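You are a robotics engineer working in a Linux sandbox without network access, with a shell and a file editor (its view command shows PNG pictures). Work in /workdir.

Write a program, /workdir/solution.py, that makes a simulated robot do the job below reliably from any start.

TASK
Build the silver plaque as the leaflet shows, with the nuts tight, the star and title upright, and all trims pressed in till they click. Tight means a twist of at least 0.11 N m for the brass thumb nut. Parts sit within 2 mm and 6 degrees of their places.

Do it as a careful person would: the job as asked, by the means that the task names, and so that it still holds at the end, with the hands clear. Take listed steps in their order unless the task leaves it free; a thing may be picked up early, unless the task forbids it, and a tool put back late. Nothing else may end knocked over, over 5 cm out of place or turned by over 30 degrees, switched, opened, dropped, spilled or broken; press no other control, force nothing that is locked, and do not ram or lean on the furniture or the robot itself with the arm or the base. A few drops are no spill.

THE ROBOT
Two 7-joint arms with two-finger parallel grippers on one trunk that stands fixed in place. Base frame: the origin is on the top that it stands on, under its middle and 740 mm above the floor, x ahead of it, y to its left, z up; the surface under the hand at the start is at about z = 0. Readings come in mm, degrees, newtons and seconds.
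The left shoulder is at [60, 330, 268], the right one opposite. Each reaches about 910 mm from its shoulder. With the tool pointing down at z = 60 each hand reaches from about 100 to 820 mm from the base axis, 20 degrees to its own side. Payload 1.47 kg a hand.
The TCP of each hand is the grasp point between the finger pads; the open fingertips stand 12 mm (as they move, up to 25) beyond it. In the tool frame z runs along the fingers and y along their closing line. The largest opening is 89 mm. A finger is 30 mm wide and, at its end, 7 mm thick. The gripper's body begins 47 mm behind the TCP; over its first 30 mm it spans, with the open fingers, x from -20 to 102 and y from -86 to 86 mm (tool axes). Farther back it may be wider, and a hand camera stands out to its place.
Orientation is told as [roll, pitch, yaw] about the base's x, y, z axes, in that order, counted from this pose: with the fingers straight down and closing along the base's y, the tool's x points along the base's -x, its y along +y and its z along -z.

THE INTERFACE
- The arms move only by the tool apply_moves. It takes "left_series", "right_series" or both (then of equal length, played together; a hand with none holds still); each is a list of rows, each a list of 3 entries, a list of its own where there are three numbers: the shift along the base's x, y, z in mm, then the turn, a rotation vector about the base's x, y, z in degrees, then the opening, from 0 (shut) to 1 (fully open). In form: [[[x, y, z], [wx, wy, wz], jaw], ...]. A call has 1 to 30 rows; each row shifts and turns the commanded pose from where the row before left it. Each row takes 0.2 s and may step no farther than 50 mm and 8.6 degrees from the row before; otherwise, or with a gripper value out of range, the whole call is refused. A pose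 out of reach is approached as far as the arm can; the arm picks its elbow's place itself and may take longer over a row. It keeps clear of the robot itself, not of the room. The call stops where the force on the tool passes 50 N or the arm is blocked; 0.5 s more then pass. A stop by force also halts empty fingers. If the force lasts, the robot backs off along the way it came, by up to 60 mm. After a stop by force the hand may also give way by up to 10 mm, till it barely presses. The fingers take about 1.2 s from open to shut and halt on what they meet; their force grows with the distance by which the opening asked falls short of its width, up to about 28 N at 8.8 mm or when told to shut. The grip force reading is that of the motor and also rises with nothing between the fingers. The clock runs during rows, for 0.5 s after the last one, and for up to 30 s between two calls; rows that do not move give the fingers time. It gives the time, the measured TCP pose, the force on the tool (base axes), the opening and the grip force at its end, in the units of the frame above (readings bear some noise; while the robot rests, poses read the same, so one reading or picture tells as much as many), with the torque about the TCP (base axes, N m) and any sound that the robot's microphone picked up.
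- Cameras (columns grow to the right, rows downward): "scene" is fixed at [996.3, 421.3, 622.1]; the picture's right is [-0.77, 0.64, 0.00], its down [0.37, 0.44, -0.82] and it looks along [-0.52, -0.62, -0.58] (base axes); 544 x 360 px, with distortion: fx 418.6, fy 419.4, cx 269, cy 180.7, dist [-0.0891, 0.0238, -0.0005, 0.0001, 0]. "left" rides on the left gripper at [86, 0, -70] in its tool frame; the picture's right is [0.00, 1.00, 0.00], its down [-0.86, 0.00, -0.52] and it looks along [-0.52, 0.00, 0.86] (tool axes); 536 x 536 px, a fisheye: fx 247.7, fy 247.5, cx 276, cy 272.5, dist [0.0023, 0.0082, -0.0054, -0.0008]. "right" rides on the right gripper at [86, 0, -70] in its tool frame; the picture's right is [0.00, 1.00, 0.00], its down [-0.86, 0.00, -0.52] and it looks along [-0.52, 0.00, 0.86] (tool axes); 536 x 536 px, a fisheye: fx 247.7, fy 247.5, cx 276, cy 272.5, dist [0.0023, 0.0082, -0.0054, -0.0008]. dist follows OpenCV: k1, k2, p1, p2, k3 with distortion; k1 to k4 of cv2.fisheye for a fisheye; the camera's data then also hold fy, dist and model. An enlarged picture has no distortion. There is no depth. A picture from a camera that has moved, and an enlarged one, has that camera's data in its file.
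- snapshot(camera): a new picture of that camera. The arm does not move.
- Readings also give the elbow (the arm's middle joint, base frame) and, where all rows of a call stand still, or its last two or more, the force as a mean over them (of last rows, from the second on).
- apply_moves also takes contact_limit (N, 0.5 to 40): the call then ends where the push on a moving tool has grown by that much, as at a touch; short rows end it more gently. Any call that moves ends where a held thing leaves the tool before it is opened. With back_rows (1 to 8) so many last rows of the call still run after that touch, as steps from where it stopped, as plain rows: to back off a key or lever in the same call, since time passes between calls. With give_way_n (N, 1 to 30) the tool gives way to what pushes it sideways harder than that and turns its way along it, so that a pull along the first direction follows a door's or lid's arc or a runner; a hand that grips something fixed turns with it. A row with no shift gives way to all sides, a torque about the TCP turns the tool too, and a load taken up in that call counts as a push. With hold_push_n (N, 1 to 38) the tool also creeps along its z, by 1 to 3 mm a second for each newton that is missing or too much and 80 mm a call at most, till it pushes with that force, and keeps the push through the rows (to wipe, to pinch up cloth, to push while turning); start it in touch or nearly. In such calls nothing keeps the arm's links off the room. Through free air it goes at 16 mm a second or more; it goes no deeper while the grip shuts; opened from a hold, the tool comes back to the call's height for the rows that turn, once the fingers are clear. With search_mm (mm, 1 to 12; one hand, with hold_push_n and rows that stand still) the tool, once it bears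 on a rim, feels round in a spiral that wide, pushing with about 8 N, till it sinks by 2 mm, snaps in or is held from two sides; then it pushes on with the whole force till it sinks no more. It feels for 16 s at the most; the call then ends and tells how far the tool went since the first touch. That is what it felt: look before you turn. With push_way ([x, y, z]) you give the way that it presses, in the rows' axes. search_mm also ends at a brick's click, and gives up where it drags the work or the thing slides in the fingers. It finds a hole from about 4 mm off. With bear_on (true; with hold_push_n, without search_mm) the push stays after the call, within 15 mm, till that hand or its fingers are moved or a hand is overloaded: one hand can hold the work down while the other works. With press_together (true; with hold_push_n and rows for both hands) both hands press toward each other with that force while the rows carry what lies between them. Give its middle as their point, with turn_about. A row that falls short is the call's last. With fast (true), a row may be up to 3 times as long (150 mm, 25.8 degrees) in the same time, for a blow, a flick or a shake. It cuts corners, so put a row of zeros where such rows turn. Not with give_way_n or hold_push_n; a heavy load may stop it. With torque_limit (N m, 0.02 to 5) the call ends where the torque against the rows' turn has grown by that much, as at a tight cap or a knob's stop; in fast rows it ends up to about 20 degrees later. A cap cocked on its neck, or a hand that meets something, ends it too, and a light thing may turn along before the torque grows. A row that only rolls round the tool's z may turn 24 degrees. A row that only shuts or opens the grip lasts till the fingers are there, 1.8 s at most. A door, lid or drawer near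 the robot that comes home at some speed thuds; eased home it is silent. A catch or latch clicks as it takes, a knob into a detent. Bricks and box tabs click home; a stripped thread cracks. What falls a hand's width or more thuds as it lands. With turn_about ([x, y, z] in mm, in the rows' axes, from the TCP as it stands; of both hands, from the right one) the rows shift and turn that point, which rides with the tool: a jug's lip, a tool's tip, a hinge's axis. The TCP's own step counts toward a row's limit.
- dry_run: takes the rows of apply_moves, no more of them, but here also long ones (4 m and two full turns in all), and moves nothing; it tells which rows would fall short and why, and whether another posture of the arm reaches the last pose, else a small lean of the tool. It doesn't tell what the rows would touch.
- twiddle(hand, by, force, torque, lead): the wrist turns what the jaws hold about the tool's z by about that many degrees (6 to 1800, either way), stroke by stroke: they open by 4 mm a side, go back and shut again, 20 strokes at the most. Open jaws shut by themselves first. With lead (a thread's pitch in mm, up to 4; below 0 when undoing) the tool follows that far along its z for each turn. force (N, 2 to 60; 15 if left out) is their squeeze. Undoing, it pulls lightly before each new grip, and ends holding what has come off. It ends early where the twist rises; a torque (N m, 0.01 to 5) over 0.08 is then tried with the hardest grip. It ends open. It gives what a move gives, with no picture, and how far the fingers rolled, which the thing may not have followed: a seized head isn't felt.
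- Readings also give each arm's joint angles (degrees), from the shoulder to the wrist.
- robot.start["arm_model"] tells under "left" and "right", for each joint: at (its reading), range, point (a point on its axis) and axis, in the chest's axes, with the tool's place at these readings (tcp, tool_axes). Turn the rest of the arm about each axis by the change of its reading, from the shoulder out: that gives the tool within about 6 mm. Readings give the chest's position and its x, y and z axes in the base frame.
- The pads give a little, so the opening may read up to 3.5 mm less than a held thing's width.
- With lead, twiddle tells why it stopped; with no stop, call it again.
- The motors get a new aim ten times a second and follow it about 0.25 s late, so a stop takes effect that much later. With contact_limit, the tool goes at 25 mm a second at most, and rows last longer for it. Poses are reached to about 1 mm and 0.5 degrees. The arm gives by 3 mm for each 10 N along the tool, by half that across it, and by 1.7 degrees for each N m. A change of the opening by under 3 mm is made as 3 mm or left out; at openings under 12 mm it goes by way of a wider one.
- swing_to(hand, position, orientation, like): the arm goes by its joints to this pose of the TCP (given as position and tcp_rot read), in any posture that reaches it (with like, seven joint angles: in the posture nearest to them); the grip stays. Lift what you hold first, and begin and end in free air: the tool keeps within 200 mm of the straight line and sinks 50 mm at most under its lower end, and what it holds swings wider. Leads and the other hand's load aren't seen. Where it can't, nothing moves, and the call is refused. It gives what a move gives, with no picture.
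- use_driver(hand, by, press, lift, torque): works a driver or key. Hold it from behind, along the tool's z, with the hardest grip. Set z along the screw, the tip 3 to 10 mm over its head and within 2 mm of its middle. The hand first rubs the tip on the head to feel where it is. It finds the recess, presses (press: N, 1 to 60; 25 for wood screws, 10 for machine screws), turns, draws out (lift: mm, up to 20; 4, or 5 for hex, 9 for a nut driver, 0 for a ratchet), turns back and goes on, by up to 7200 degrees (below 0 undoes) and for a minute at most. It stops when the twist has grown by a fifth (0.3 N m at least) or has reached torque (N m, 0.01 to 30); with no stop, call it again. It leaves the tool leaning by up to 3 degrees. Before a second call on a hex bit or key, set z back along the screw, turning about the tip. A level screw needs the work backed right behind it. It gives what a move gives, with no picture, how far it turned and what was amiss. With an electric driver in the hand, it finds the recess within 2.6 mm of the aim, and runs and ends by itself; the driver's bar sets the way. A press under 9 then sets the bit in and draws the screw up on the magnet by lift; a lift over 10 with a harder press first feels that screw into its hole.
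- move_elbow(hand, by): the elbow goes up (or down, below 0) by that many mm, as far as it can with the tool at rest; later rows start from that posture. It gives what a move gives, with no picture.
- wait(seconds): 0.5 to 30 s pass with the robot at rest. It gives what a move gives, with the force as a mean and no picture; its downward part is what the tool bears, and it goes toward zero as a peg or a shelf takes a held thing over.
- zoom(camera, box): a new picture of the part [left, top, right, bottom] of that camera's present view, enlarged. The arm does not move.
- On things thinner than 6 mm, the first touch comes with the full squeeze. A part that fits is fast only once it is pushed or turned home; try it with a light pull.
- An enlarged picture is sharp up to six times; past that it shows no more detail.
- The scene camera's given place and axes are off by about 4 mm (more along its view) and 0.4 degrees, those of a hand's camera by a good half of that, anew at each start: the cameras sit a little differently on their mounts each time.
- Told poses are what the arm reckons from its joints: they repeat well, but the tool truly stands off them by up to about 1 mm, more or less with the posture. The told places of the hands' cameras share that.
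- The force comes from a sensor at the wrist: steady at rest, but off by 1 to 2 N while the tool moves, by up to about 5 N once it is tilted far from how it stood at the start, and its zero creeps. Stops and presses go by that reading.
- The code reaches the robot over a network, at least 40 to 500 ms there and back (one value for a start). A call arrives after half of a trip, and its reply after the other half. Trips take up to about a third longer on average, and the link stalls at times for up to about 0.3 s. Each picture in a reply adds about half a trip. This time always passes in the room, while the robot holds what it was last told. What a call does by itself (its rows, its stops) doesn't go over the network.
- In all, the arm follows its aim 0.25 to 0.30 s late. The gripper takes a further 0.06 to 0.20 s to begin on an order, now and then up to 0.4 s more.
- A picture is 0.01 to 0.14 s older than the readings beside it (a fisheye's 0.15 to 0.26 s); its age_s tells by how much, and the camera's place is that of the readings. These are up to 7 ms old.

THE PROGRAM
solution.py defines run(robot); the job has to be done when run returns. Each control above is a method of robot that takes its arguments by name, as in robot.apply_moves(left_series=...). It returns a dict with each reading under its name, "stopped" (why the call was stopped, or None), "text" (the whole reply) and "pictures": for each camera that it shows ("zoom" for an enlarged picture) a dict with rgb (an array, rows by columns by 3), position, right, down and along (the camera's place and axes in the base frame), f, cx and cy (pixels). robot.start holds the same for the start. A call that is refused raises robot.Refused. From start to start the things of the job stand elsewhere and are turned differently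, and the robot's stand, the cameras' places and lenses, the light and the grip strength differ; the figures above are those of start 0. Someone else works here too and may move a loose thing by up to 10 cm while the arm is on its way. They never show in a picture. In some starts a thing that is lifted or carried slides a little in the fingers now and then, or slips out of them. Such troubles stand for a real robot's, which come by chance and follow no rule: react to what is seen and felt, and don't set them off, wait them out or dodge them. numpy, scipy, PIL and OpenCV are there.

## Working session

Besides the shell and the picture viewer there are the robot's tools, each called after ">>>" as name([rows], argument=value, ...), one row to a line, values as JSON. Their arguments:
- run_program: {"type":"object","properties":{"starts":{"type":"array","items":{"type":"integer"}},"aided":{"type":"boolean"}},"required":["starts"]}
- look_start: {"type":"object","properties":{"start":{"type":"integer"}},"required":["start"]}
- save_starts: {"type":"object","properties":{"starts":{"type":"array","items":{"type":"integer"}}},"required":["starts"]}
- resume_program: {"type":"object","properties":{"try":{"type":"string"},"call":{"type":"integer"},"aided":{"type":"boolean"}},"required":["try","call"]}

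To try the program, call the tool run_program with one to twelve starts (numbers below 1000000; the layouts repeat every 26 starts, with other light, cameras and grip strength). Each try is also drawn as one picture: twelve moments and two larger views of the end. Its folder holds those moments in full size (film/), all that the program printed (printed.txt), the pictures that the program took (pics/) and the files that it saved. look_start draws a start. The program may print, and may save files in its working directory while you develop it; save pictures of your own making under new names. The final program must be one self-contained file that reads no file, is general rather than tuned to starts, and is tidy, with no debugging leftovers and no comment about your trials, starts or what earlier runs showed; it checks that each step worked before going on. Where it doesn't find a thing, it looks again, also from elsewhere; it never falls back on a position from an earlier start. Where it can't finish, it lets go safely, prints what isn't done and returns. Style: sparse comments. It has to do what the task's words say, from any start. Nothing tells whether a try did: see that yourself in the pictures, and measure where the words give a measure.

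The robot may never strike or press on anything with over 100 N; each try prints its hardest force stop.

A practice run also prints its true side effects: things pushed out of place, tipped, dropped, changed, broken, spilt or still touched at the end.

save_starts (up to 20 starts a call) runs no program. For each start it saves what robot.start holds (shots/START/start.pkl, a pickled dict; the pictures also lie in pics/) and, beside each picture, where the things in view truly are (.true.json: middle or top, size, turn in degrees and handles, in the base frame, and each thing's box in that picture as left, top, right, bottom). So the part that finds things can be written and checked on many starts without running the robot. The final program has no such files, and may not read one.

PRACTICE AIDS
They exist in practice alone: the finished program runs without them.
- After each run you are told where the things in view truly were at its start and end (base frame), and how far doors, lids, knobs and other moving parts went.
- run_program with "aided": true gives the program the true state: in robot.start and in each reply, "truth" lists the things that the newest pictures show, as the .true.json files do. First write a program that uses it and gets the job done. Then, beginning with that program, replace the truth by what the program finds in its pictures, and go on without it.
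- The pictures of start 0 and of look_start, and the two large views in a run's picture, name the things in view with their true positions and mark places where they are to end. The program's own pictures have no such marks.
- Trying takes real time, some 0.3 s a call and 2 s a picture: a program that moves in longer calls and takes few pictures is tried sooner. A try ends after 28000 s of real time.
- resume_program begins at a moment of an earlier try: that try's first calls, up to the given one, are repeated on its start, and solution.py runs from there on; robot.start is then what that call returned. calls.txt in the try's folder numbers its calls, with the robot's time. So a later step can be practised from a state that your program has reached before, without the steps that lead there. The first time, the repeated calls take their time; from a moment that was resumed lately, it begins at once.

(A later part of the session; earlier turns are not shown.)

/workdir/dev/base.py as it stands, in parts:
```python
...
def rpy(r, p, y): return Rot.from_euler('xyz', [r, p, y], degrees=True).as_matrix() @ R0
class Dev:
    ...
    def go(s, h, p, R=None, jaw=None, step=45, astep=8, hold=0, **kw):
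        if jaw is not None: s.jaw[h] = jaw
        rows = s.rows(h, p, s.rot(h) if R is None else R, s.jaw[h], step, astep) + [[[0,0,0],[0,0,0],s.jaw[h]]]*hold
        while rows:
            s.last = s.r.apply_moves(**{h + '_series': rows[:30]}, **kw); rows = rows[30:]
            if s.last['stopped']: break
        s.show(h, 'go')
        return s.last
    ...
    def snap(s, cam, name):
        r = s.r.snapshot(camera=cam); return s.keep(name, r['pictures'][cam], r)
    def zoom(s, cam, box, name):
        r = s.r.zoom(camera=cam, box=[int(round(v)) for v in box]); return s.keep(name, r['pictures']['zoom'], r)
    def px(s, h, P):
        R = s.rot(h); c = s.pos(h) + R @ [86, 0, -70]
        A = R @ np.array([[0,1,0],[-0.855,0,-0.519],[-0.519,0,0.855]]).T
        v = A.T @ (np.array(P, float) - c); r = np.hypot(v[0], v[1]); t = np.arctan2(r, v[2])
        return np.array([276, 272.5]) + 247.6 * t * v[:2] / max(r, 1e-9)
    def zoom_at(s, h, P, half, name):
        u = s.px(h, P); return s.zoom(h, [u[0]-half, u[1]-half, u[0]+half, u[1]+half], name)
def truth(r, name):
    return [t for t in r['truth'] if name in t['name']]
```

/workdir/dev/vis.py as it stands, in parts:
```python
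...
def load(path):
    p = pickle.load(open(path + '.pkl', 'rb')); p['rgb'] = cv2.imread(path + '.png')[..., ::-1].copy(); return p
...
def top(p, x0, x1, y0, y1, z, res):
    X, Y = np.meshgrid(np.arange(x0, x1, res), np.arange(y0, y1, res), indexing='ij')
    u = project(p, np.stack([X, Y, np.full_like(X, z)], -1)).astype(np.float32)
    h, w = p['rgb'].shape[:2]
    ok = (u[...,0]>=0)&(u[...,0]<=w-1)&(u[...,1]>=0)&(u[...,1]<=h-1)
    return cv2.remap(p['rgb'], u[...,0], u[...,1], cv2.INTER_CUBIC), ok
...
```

View /workdir/v/a.png

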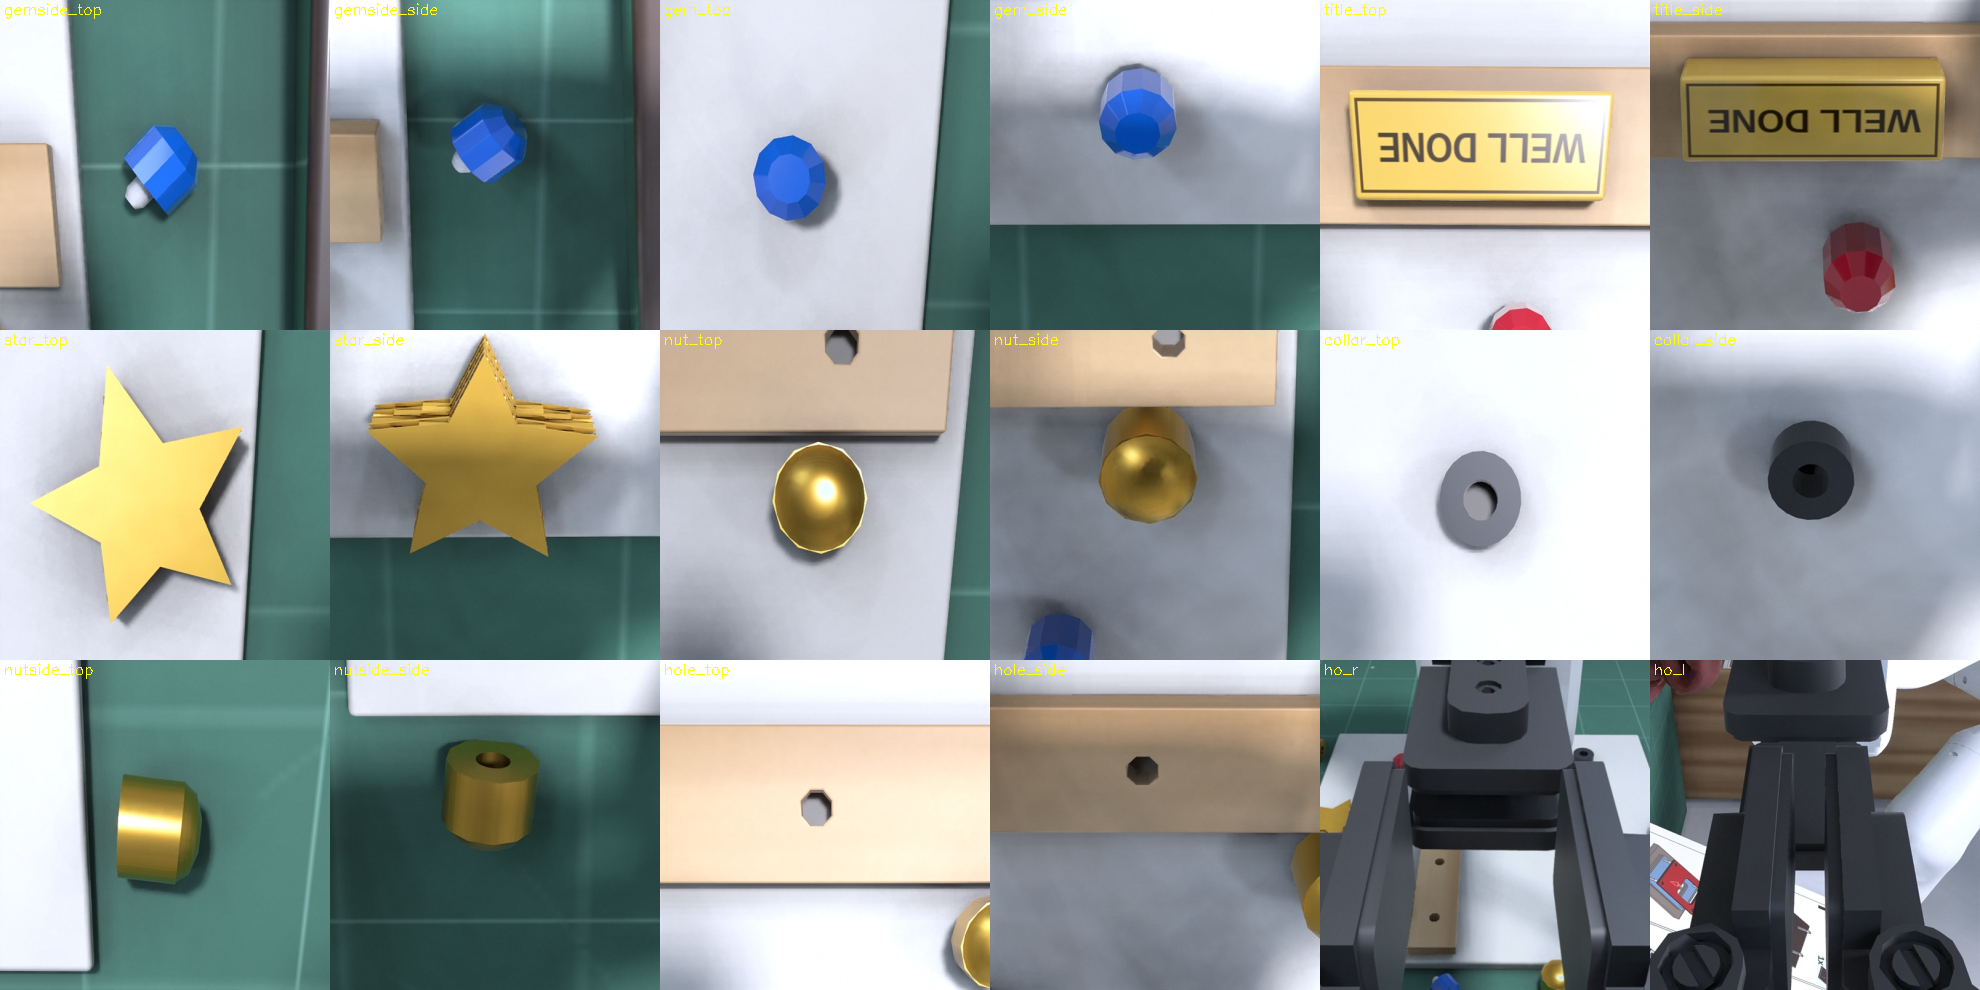

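```bash
cd /workdir
python3 - <<'E'
import sys,json; sys.path.insert(0,'dev')
from vis import *
print({(t['name'],tuple(t['size'])) for s in range(26) for t in json.load(open(f'shots/{s}/pics/000_scene.true.json'))['things']})
# cards: rectify by own outline
from scipy import ndimage as ni
def edge(im,pts,nrm,L=12):
    s=np.arange(-L,L+.01,.25); q=pts[:,None]+s[None,:,None]*nrm[:,None]
    pr=np.stack([ni.map_coordinates(im[...,c].astype(float),[q[...,0],q[...,1]],order=1) for c in range(3)],-1)
    g=np.linalg.norm(ni.gaussian_filter1d(pr,4,axis=1,order=1),axis=-1)
    out=[]
    for r in g:
        k=np.argmax(r>0.45*r.max())
        while k+1<len(r) and r[k+1]>r[k]: k+=1
        out.append(s[k])
    return np.array(out)
for nm,(cx,cy) in dict(silver=(391,-419),brown=(391,-305),blue=(391,-191),red=(549,-305),black=(549,-419),mirror=(549,-191)).items():
    p=load('runs/004_start5/'+nm); res=0.1
    im,_=top(p,cx-75.,cx+75.,cy-55.,cy+55.,19,res)
    def line(x0,y0,x1,y1,n,L=25):
        t=np.linspace(0,1,15)[:,None]; P=np.array([x0,y0])*(1-t)+np.array([x1,y1])*t
        d=edge(im,(P+[75,55])/res,np.tile(np.array(n,float),(15,1)),L)*res
        return np.median((P+d[:,None]*np.array(n))@np.abs(n))
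    if nm=='mirror':
        print(nm,line(-26,-15,-26,15,(-1,0),40),line(26,-15,26,15,(1,0),40),line(-15,-26,15,-26,(0,-1),40),line(-15,26,15,26,(0,1),40)); continue
    a,b,c,d=line(-67,-25,-67,25,(-1,0),40),line(67,-25,67,25,(1,0),40),line(-40,-45,40,-45,(0,-1),40),line(-40,45,40,45,(0,1),40)
    ox,oy,sc=(a+b)/2,(c+d)/2,134/(b-a)
    w=dict(silver=31.5,brown=27,blue=25,red=28,black=22)[nm]; wc=-19+ox
    W=[line(wc-w,oy-10,wc-w,oy+10,(1,0)),line(wc+w,oy-10,wc+w,oy+10,(-1,0)),line(wc-10,oy-w,wc+10,oy-w,(0,1)),line(wc-10,oy+w,wc+10,oy+w,(0,-1))]
    print(nm,'off %.2f %.2f sc %.4f width %.2f'%(ox,oy,sc,(d-c)*sc),'win',np.round([(W[0]-ox)*sc,(W[1]-ox)*sc,(W[2]-oy)*sc,(W[3]-oy)*sc],2))
    holes=[(a_*57,b_*35,4) for a_ in(-1,1) for b_ in(-1,1)]+([(24,y,3.4) for y in(-22,0,22)] if nm=='silver' else [])
    for hx,hy,r in holes:
        hx+=ox;hy+=oy
        print('   hole',np.round([((A:=line(hx-r,hy-.8,hx-r,hy+.8,(1,0),15))+(B:=line(hx+r,hy-.8,hx+r,hy+.8,(-1,0),15)))/2*sc-ox*sc,((C:=line(hx-.8,hy-r,hx+.8,hy-r,(0,1),15))+(D:=line(hx-.8,hy+r,hx+.8,hy+r,(0,-1),15)))/2*sc-oy*sc,(B-A)*sc,(D-C)*sc],2),end='')
    print()
    if nm=='silver':
        print('slot',np.round([(line(41+ox,oy-10,41+ox,oy+10,(1,0))-ox)*sc,(line(49+ox,oy-10,49+ox,oy+10,(-1,0))-ox)*sc,(line(43+ox,oy-16,47+ox,oy-16,(0,1))-oy)*sc,(line(43+ox,oy+16,47+ox,oy+16,(0,-1))-oy)*sc],2))
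        cv2.imwrite('v/b.png',im[60:760,60:560,::-1])
E
```

```text
{('black window card', (90.0, 134.0, 5.0)), ('mirror tile', (52.0, 52.0, 5.0)), ('brass thumb nut', (18.0, 18.0, 16.0)), ('blue window card', (90.0, 134.0, 5.0)), ('brown window card', (90.0, 134.0, 5.0)), ('blue gem stud', (14.0, 14.0, 16.0)), ('plaque back', (126.0, 170.0, 63.0)), ('red window card', (90.0, 134.0, 5.0)), ('black collar', (16.0, 16.0, 8.0)), ('silver window card', (90.0, 134.0, 5.0))}
silver off 1.81 -3.84 sc 0.9968 width 89.69 win [-50.46  12.59 -31.67  31.35]
   hole [-57.12 -34.85   8.42   8.5 ]   hole [-56.73  35.01   8.4    8.47]   hole [ 56.61 -35.44   8.35   8.42]   hole [57.06 34.43  8.25  8.25]   hole [ 23.76 -22.3    6.95   7.03]   hole [23.9  -0.32  7.08  7.08]   hole [23.99 21.63  7.1   6.88]
slot [ 40.87  48.87 -16.45  15.4 ]
brown off 2.30 -2.64 sc 0.9993 width 90.01 win [-46.29   8.37 -27.23  27.35]
   hole [-57.12 -34.61   8.62   8.57]   hole [-56.75  35.34   8.57   8.47]   hole [ 56.87 -35.27   8.07   8.39]   hole [57.17 34.65  8.47  8.44]
blue off 1.54 -2.71 sc 0.9991 width 89.89 win [-43.93   6.17 -24.8   25.08]
   hole [-57.2  -34.43   7.14   7.12]   hole [-56.55  35.42   7.04   7.04]   hole [ 56.52 -35.53   6.94   7.02]   hole [57.35 34.27  6.94  7.09]
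red off 0.91 -0.07 sc 1.0013 width 82.96 win [-46.96   9.06 -29.29  30.21]
   hole [-57.06 -34.83  10.39  10.09]   hole [-57.06  34.91  10.39   9.29]   hole [ 57.09 -33.74  10.34   7.96]   hole [57.14 35.62  9.84  6.51]
black off 1.46 -3.79 sc 0.9994 width 90.07 win [-40.85   3.22 -22.06  21.54]
   hole [-56.66 -34.97   6.12   6.47]   hole [-56.74  34.64   6.9    7.17]   hole [ 56.73 -34.54   7.02   9.22]   hole [57.09 34.17  7.05  7.07]
mirror -23.15 23.175 -28.275 22.675
```

```bash
cd /workdir
mkdir -p src; cat > src/a_geometry.py <<'E'
"""Builds the silver plaque: cards, mirror, collars, nuts, title, gems and star."""
import cv2
import numpy as np
from scipy import ndimage
from scipy.spatial.transform import Rotation

# Lengths are in mm, angles in degrees, poses are 4 x 4 matrices in the base frame.
UP = np.array([0.0, 0.0, 1.0])
FINGERS_DOWN = np.diag([-1.0, 1.0, -1.0])


def turn(vector):
    return Rotation.from_rotvec(np.asarray(vector, float), degrees=True).as_matrix()


def turn_of(axes):
    return Rotation.from_matrix(axes).as_rotvec(degrees=True)


def pose(place=(0, 0, 0), axes=None):
    out = np.eye(4)
    out[:3, 3] = place
    if axes is not None:
        out[:3, :3] = axes
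    return out


def flat(x, y, z, yaw=0.0):
    return pose((x, y, z), turn(UP * yaw))


def inverse(a):
    return pose(-a[:3, :3].T @ a[:3, 3], a[:3, :3].T)


def carry(a, points):
    return np.asarray(points, float) @ a[:3, :3].T + a[:3, 3]


def shifted(a, by):
    return pose(a[:3, 3] + by, a[:3, :3])


def wrap(angle, period=360.0):
    return (angle + period / 2) % period - period / 2


def yaw_of(axes):
    q = Rotation.from_matrix(axes[:3, :3]).as_quat()
    return wrap(2 * np.degrees(np.arctan2(q[2], q[3])))


def tilt_of(a):
    return np.degrees(np.arccos(np.clip(a[2, 2], -1, 1)))


def bearing(vector):
    return np.degrees(np.arctan2(vector[1], vector[0]))


def heading(angle):
    return np.array([np.cos(np.radians(angle)), np.sin(np.radians(angle)), 0.0])


def norm(vector):
    return np.linalg.norm(vector, axis=-1)


def apart(a, b):
    return norm(a[:2, 3] - b[:2, 3])


def tool_axes(yaw, lean=0.0):
    """Fingers down; a positive lean lifts the camera's side."""
    return turn(UP * yaw) @ FINGERS_DOWN @ turn((0, lean, 0))


def tip_reach(gap):
    return np.interp(gap, (0, 12, 18, 30, 45, 65, 89), (24.3, 24.9, 25.0, 24.6, 23.3, 19.9, 12.0))


CAMERA = pose((86, 0, -70), turn((0, -31.25, 0)) @ turn((0, 0, 90)))
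E
cat > dev/e5.py <<'E'
def run(robot):
    d = Dev(robot); T = robot.start; d.show=lambda *a:None
    pb = np.array(truth(T, 'plaque')[0]['centre']); br=np.array(truth(T,'brown')[0]['centre'])
    def box(h,c,rx,ry,z):
        u = np.array([d.px(h, [c[0]+a*rx, c[1]+b*ry, z]) for a in (-1,0,1) for b in (-1,0,1)])
        lo, hi = u.min(0), u.max(0); c = (lo+hi)/2; r = (hi-lo).max()/2
        return [c[0]-r, c[1]-r, c[0]+r, c[1]+r]
    d.go('left',[450,400,250],rpy(0,0,90))
    for i,(dx,dy,z,yaw) in enumerate([(0,0,150,-40),(0,0,150,-125),(0,0,150,-210),(0,0,150,-295),(0,86,130,-270),(0,86,200,-180),(-86,0,130,-180),(0,-86,130,-90)]):
        d.go('right',[br[0]+dx,br[1]+dy,z],rpy(0,0,yaw),hold=1)
        d.zoom('right',box('right',br,75,53,19),f'cal{i}')
    for i,(dx,dy,z,yaw) in enumerate([(0,0,190,-40),(0,0,190,-125),(0,0,190,-210),(0,0,190,-295),(-86,0,150,-180)]):
        d.go('right',[pb[0]+dx,pb[1]+dy,z],rpy(0,0,yaw),hold=1)
        d.zoom('right',box('right',pb,95,73,20),f'pb{i}')
    for i,yaw in enumerate((-180,-90)):
        for n,P in dict(post=[pb[0]+57,pb[1]+35,45],mid=[pb[0]-19,pb[1],38]).items():
            R=rpy(0,-25,yaw); d.go('right',np.array(P)+[0,0,75]+rpy(0,0,yaw)@[40,0,0],R,hold=1)
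            d.zoom_at('right',P,45,f'{n}{i}')
    c=truth(T,'mirror')[0]['centre']
    for i,yaw in enumerate((-90,-180)):
        d.go('right',np.array(c)+[0,0,90]-rpy(0,0,yaw)@[86*i,0,0],rpy(0,0,yaw),hold=1); d.zoom('right',box('right',c,36,36,19),f'mir{i}')
    for nm in ['silver','blue window','red window','black window']:
        c = truth(T, nm)[0]['centre']
        d.go('right', [c[0], c[1]-86, 130], rpy(0,0,-90),hold=1)
        d.zoom('right',box('right',c,75,53,19),nm.split()[0])
    d.zoom('right',[200,150,400,350],'z1'); d.zoom('right',[230,130,320,220],'z2');d.snap('right','full')
E
cat dev/base.py dev/e5.py > solution.py; python3 -c "
exec(open('src/a_geometry.py').read()); print(CAMERA.round(4))
import sys; sys.path.insert(0,'dev'); from vis import *; import base
for n in ['gem_top','star_side','nut_top','collar_side']:
    p=load('runs/009_start14/'+n); s=p['state']; T=pose(s['left_position'],base.rpy(*s['left_tcp_rot'])); C=pose(p['position'],np.array([p['right'],p['down'],p['along']]).T); D=inverse(CAMERA)@inverse(T)@C; print(D[:3,3].round(2),turn_of(D[:3,:3]).round(2))
"
```

```text
[[  0.      -0.8549  -0.5188  86.    ]
 [  1.       0.       0.       0.    ]
 [  0.      -0.5188   0.8549 -70.    ]
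 [  0.       0.       0.       1.    ]]
[-0.55 -0.64 -0.5 ] [0.06 0.13 0.01]
[ 0.54 -0.38  0.73] [-0.07 -0.02  0.02]
[0.51 0.13 0.13] [-0.03  0.03  0.  ]
[0.36 0.28 1.17] [-0.07  0.01  0.04]
```

>>> run_program(starts=[15], aided=true)

```text
start 15: the program ran to its end; ended at 82 s after 50 calls; force stops 0; side effects: none; picture: runs/010_start15/film.png
truly, at the start (base frame, mm): plaque back middle [418.0, -35.0, 31.0], turned 90.0 degrees; brown window card middle [391.0, -305.0, 17.0], turned 90.0 degrees; black window card middle [549.0, -419.0, 17.0], turned 90.0 degrees; blue window card middle [391.0, -191.0, 17.0], turned 90.0 degrees; red window card middle [549.0, -305.0, 17.0], turned 90.0 degrees; silver window card middle [391.0, -419.0, 17.0], turned 90.0 degrees; mirror tile middle [549.0, -191.0, 16.0], turned 90.0 degrees; black collar middle [574.0, 140.0, 10.0], turned 147.0 degrees; black collar middle [397.0, 133.0, 10.0], turned -9.0 degrees; black collar middle [536.0, 292.0, 10.0], turned 109.0 degrees; black collar middle [619.0, 110.0, 4.0], turned -25.0 degrees; brass thumb nut middle [578.0, 64.0, 8.0], turned 113.0 degrees; brass thumb nut middle [467.0, 110.0, 14.0], turned 64.0 degrees; brass thumb nut middle [511.0, 220.0, 14.0], turned 90.0 degrees; brass thumb nut middle [497.0, 317.0, 9.0], turned 175.0 degrees; blue gem stud middle [507.0, 58.0, 8.0], turned -38.0 degrees
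truly, at the end (base frame, mm): plaque back middle [418.0, -35.0, 31.0], turned 90.0 degrees; brown window card middle [391.0, -305.0, 17.0], turned 90.0 degrees; black window card middle [549.0, -419.0, 17.0], turned 90.0 degrees; blue window card middle [391.0, -191.0, 17.0], turned 90.0 degrees; red window card middle [549.0, -305.0, 17.0], turned 90.0 degrees; silver window card middle [391.0, -419.0, 17.0], turned 90.0 degrees; mirror tile middle [549.0, -191.0, 16.0], turned 90.0 degrees; black collar middle [574.0, 140.0, 10.0], turned 147.0 degrees; black collar middle [397.0, 133.0, 10.0], turned -9.0 degrees; black collar middle [536.0, 292.0, 10.0], turned 109.0 degrees; black collar middle [619.0, 110.0, 4.0], turned -25.0 degrees; brass thumb nut middle [578.0, 64.0, 8.0], turned 113.0 degrees; brass thumb nut middle [467.0, 110.0, 14.0], turned 64.0 degrees; brass thumb nut middle [511.0, 220.0, 14.0], turned 90.0 degrees; brass thumb nut middle [497.0, 317.0, 9.0], turned 175.0 degrees; blue gem stud middle [507.0, 58.0, 8.0], turned -38.0 degrees
```

```bash
cd /workdir; ls; cat src/a_geometry.py; cat dev/base.py
```

```text
dev
mont.py
pics
runs
shots
solution.py
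src
start0
v
"""Builds the silver plaque: cards, mirror, collars, nuts, title, gems and star."""
import cv2
import numpy as np
from scipy import ndimage
from scipy.spatial.transform import Rotation

# Lengths are in mm, angles in degrees, poses are 4 x 4 matrices in the base frame.
UP = np.array([0.0, 0.0, 1.0])
FINGERS_DOWN = np.diag([-1.0, 1.0, -1.0])


def turn(vector):
    return Rotation.from_rotvec(np.asarray(vector, float), degrees=True).as_matrix()


def turn_of(axes):
    return Rotation.from_matrix(axes).as_rotvec(degrees=True)


def pose(place=(0, 0, 0), axes=None):
    out = np.eye(4)
    out[:3, 3] = place
    if axes is not None:
        out[:3, :3] = axes
    return out


def flat(x, y, z, yaw=0.0):
    return pose((x, y, z), turn(UP * yaw))


def inverse(a):
    return pose(-a[:3, :3].T @ a[:3, 3], a[:3, :3].T)


def carry(a, points):
    return np.asarray(points, float) @ a[:3, :3].T + a[:3, 3]


def shifted(a, by):
    return pose(a[:3, 3] + by, a[:3, :3])


def wrap(angle, period=360.0):
    return (angle + period / 2) % period - period / 2


def yaw_of(axes):
    q = Rotation.from_matrix(axes[:3, :3]).as_quat()
    return wrap(2 * np.degrees(np.arctan2(q[2], q[3])))


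def tilt_of(a):
    return np.degrees(np.arccos(np.clip(a[2, 2], -1, 1)))


def bearing(vector):
    return np.degrees(np.arctan2(vector[1], vector[0]))


def heading(angle):
    return np.array([np.cos(np.radians(angle)), np.sin(np.radians(angle)), 0.0])


def norm(vector):
    return np.linalg.norm(vector, axis=-1)


def apart(a, b):
    return norm(a[:2, 3] - b[:2, 3])


def tool_axes(yaw, lean=0.0):
    """Fingers down; a positive lean lifts the camera's side."""
    return turn(UP * yaw) @ FINGERS_DOWN @ turn((0, lean, 0))


def tip_reach(gap):
    return np.interp(gap, (0, 12, 18, 30, 45, 65, 89), (24.3, 24.9, 25.0, 24.6, 23.3, 19.9, 12.0))


CAMERA = pose((86, 0, -70), turn((0, -31.25, 0)) @ turn((0, 0, 90)))
import numpy as np, cv2, pickle, time
from scipy.spatial.transform import Rotation as Rot
R0 = np.diag([-1.0, 1.0, -1.0])
def rpy(r, p, y): return Rot.from_euler('xyz', [r, p, y], degrees=True).as_matrix() @ R0
class Dev:
    def __init__(s, robot):
        s.r = robot; s.last = robot.start; s.jaw = {'left': 1.0, 'right': 1.0}; s.pics = {}
    def pos(s, h): return np.array(s.last[h + '_position'], float)
    def rot(s, h): return rpy(*s.last[h + '_tcp_rot'])
    def rows(s, h, p, R, jaw, step=45, astep=8):
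        d = np.array(p, float) - s.pos(h)
        w = Rot.from_matrix(R @ s.rot(h).T).as_rotvec(degrees=True)
        n = int(max(1, np.ceil(np.linalg.norm(d) / step), np.ceil(np.linalg.norm(w) / astep)))
        return [[(d / n).tolist(), (w / n).tolist(), jaw]] * n
    def go(s, h, p, R=None, jaw=None, step=45, astep=8, hold=0, **kw):
        if jaw is not None: s.jaw[h] = jaw
        rows = s.rows(h, p, s.rot(h) if R is None else R, s.jaw[h], step, astep) + [[[0,0,0],[0,0,0],s.jaw[h]]]*hold
        while rows:
            s.last = s.r.apply_moves(**{h + '_series': rows[:30]}, **kw); rows = rows[30:]
            if s.last['stopped']: break
        s.show(h, 'go')
        return s.last
    def show(s, h, tag=''):
        l = s.last
        print(tag, h, l['time_s'], l[h+'_position'], l[h+'_tcp_rot'], 'F', l[h+'_ft_force'], 'T', l[h+'_ft_torque'], 'gap', l[h+'_finger_gap'], l[h+'_finger_force'], 'stop', l['stopped'], [t for t in l['text'].split('\n') if not t.startswith(('left','right','chest','time_s'))])
    def grip(s, h, jaw):
        s.jaw[h] = jaw
        s.last = s.r.apply_moves(**{h + '_series': [[[0,0,0],[0,0,0],jaw]]}); s.show(h, 'grip')
    def keep(s, name, p, r):
        p = dict(p); p['truth'] = r.get('truth')
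        p['state'] = {k: v for k, v in s.last.items() if k.startswith(('left_', 'right_'))}
        s.pics[name] = p
        cv2.imwrite(name + '.png', p['rgb'][..., ::-1])
        pickle.dump({k: v for k, v in p.items() if k != 'rgb'}, open(name + '.pkl', 'wb'))
        return p
    def snap(s, cam, name):
        r = s.r.snapshot(camera=cam); return s.keep(name, r['pictures'][cam], r)
    def zoom(s, cam, box, name):
        r = s.r.zoom(camera=cam, box=[int(round(v)) for v in box]); return s.keep(name, r['pictures']['zoom'], r)
    def px(s, h, P):
        R = s.rot(h); c = s.pos(h) + R @ [86, 0, -70]
        A = R @ np.array([[0,1,0],[-0.855,0,-0.519],[-0.519,0,0.855]]).T
        v = A.T @ (np.array(P, float) - c); r = np.hypot(v[0], v[1]); t = np.arctan2(r, v[2])
        return np.array([276, 272.5]) + 247.6 * t * v[:2] / max(r, 1e-9)
    def zoom_at(s, h, P, half, name):
        u = s.px(h, P); return s.zoom(h, [u[0]-half, u[1]-half, u[0]+half, u[1]+half], name)
def truth(r, name):
    return [t for t in r['truth'] if name in t['name']]
```

```bash
cd /workdir; cat dev/vis.py; cat mont.py; cat dev/e5.py; ls runs; ls runs/010_start15
```

```text
import numpy as np, cv2, pickle, glob, json
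def load(path):
    p = pickle.load(open(path + '.pkl', 'rb')); p['rgb'] = cv2.imread(path + '.png')[..., ::-1].copy(); return p
def loadj(path):
    p = json.load(open(path + '.json'))
    for k in ('position','right','down','along','dist'):
        if k in p: p[k] = np.array(p[k], float)
    p['rgb'] = cv2.imread(path + '.png')[..., ::-1].copy(); return p
def project(p, P):
    v = (np.asarray(P, float) - p['position']) @ np.array([p['right'], p['down'], p['along']]).T
    if p.get('model') == 'fisheye':
        r = np.hypot(v[...,0], v[...,1]); t = np.arctan2(r, v[...,2]); k = p['dist']
        td = t*(1+k[0]*t**2+k[1]*t**4+k[2]*t**6+k[3]*t**8); s = td/np.maximum(r,1e-9)
        return np.stack([p['cx']+p['f']*s*v[...,0], p['cy']+p['fy']*s*v[...,1]], -1)
    x = v[...,0]/v[...,2]; y = v[...,1]/v[...,2]
    if p.get('model') == 'radial':
        k = p['dist']; r2 = x*x+y*y; g = 1+k[0]*r2+k[1]*r2**2+k[4]*r2**3
        x, y = x*g+2*k[2]*x*y+k[3]*(r2+2*x*x), y*g+k[2]*(r2+2*y*y)+2*k[3]*x*y
    return np.stack([p['cx']+p['f']*x, p['cy']+p.get('fy', p['f'])*y], -1)
def top(p, x0, x1, y0, y1, z, res):
    X, Y = np.meshgrid(np.arange(x0, x1, res), np.arange(y0, y1, res), indexing='ij')
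    u = project(p, np.stack([X, Y, np.full_like(X, z)], -1)).astype(np.float32)
    h, w = p['rgb'].shape[:2]
    ok = (u[...,0]>=0)&(u[...,0]<=w-1)&(u[...,1]>=0)&(u[...,1]<=h-1)
    return cv2.remap(p['rgb'], u[...,0], u[...,1], cv2.INTER_CUBIC), ok
def mosaic(run, res=0.5):
    ps = [load(f'{run}/t{i}{j}') for i in (0,1) for j in (0,1)]
    yc = round(ps[0]['position'][1]); out = None
    for k,p in enumerate(ps):
        im, ok = top(p, 300., 660., yc-195., yc+195., 10, res)
        if out is None: out = im.copy()
        H, W = ok.shape; m = np.zeros_like(ok); m[k//2*H//2:(k//2+1)*H//2, k%2*W//2:(k%2+1)*W//2] = True
        out[m] = im[m]
    return out[..., ::-1].copy()
import sys,cv2,numpy as np
def mont(out, files, cols=3, size=None):
    g=[]
    for f in files:
        im=cv2.imread(f) if isinstance(f,str) else f
        if im is None: continue
        if size: im=cv2.resize(im,(size,int(round(im.shape[0]*size/im.shape[1]))),interpolation=cv2.INTER_AREA if size<im.shape[1] else cv2.INTER_CUBIC)
        if isinstance(f,str): cv2.putText(im,f.split('/')[-1][:-4],(3,14),0,0.5,(0,255,255),1)
        g.append(im)
    H=max(i.shape[0] for i in g); W=max(i.shape[1] for i in g)
    rows=(len(g)+cols-1)//cols
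    o=np.zeros((rows*H,cols*W,3),np.uint8)
    for k,i in enumerate(g): o[k//cols*H:k//cols*H+i.shape[0],k%cols*W:k%cols*W+i.shape[1]]=i
    cv2.imwrite(out,o)
if __name__=='__main__':
    cols=int(sys.argv[1]); size=int(sys.argv[2]); mont('/workdir/v/a.png',sys.argv[3:],cols,size or None)
def run(robot):
    d = Dev(robot); T = robot.start; d.show=lambda *a:None
    pb = np.array(truth(T, 'plaque')[0]['centre']); br=np.array(truth(T,'brown')[0]['centre'])
    def box(h,c,rx,ry,z):
        u = np.array([d.px(h, [c[0]+a*rx, c[1]+b*ry, z]) for a in (-1,0,1) for b in (-1,0,1)])
        lo, hi = u.min(0), u.max(0); c = (lo+hi)/2; r = (hi-lo).max()/2
        return [c[0]-r, c[1]-r, c[0]+r, c[1]+r]
    d.go('left',[450,400,250],rpy(0,0,90))
    for i,(dx,dy,z,yaw) in enumerate([(0,0,150,-40),(0,0,150,-125),(0,0,150,-210),(0,0,150,-295),(0,86,130,-270),(0,86,200,-180),(-86,0,130,-180),(0,-86,130,-90)]):
        d.go('right',[br[0]+dx,br[1]+dy,z],rpy(0,0,yaw),hold=1)
        d.zoom('right',box('right',br,75,53,19),f'cal{i}')
    for i,(dx,dy,z,yaw) in enumerate([(0,0,190,-40),(0,0,190,-125),(0,0,190,-210),(0,0,190,-295),(-86,0,150,-180)]):
        d.go('right',[pb[0]+dx,pb[1]+dy,z],rpy(0,0,yaw),hold=1)
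        d.zoom('right',box('right',pb,95,73,20),f'pb{i}')
    for i,yaw in enumerate((-180,-90)):
        for n,P in dict(post=[pb[0]+57,pb[1]+35,45],mid=[pb[0]-19,pb[1],38]).items():
            R=rpy(0,-25,yaw); d.go('right',np.array(P)+[0,0,75]+rpy(0,0,yaw)@[40,0,0],R,hold=1)
            d.zoom_at('right',P,45,f'{n}{i}')
    c=truth(T,'mirror')[0]['centre']
    for i,yaw in enumerate((-90,-180)):
        d.go('right',np.array(c)+[0,0,90]-rpy(0,0,yaw)@[86*i,0,0],rpy(0,0,yaw),hold=1); d.zoom('right',box('right',c,36,36,19),f'mir{i}')
    for nm in ['silver','blue window','red window','black window']:
        c = truth(T, nm)[0]['centre']
        d.go('right', [c[0], c[1]-86, 130], rpy(0,0,-90),hold=1)
        d.zoom('right',box('right',c,75,53,19),nm.split()[0])
    d.zoom('right',[200,150,400,350],'z1'); d.zoom('right',[230,130,320,220],'z2');d.snap('right','full')
003_start7
004_start5
005_start0
005_start1
006_start10
006_start11
006_start12
006_start13
006_start2
006_start3
006_start4
006_start5
006_start6
006_start7
006_start8
006_start9
007_start14
007_start15
007_start16
007_start17
007_start18
007_start19
007_start20
007_start21
007_start22
007_start23
007_start24
007_start25
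008_start14
009_start14
010_start15
black.pkl
black.png
blue.pkl
blue.png
cal0.pkl
cal0.png
cal1.pkl
cal1.png
cal2.pkl
cal2.png
cal3.pkl
cal3.png
cal4.pkl
cal4.png
cal5.pkl
cal5.png
cal6.pkl
cal6.png
cal7.pkl
cal7.png
calls.txt
film
film.png
full.pkl
full.png
mid0.pkl
mid0.png
mid1.pkl
mid1.png
mir0.pkl
mir0.png
mir1.pkl
mir1.png
pb0.pkl
pb0.png
pb1.pkl
pb1.png
pb2.pkl
pb2.png
pb3.pkl
pb3.png
pb4.pkl
pb4.png
pics
post0.pkl
post0.png
post1.pkl
post1.png
printed.txt
red.pkl
red.png
silver.pkl
silver.png
solution.py
z1.pkl
z1.png
z2.pkl
z2.png
```

```bash
cd /workdir/runs/010_start15; python3 /workdir/mont.py 4 400 cal0.png cal1.png cal4.png cal5.png pb0.png pb1.png pb4.png mir0.png post0.png post1.png mid0.png mid1.png silver.png blue.png red.png black.png
```

```text
(no output)
```

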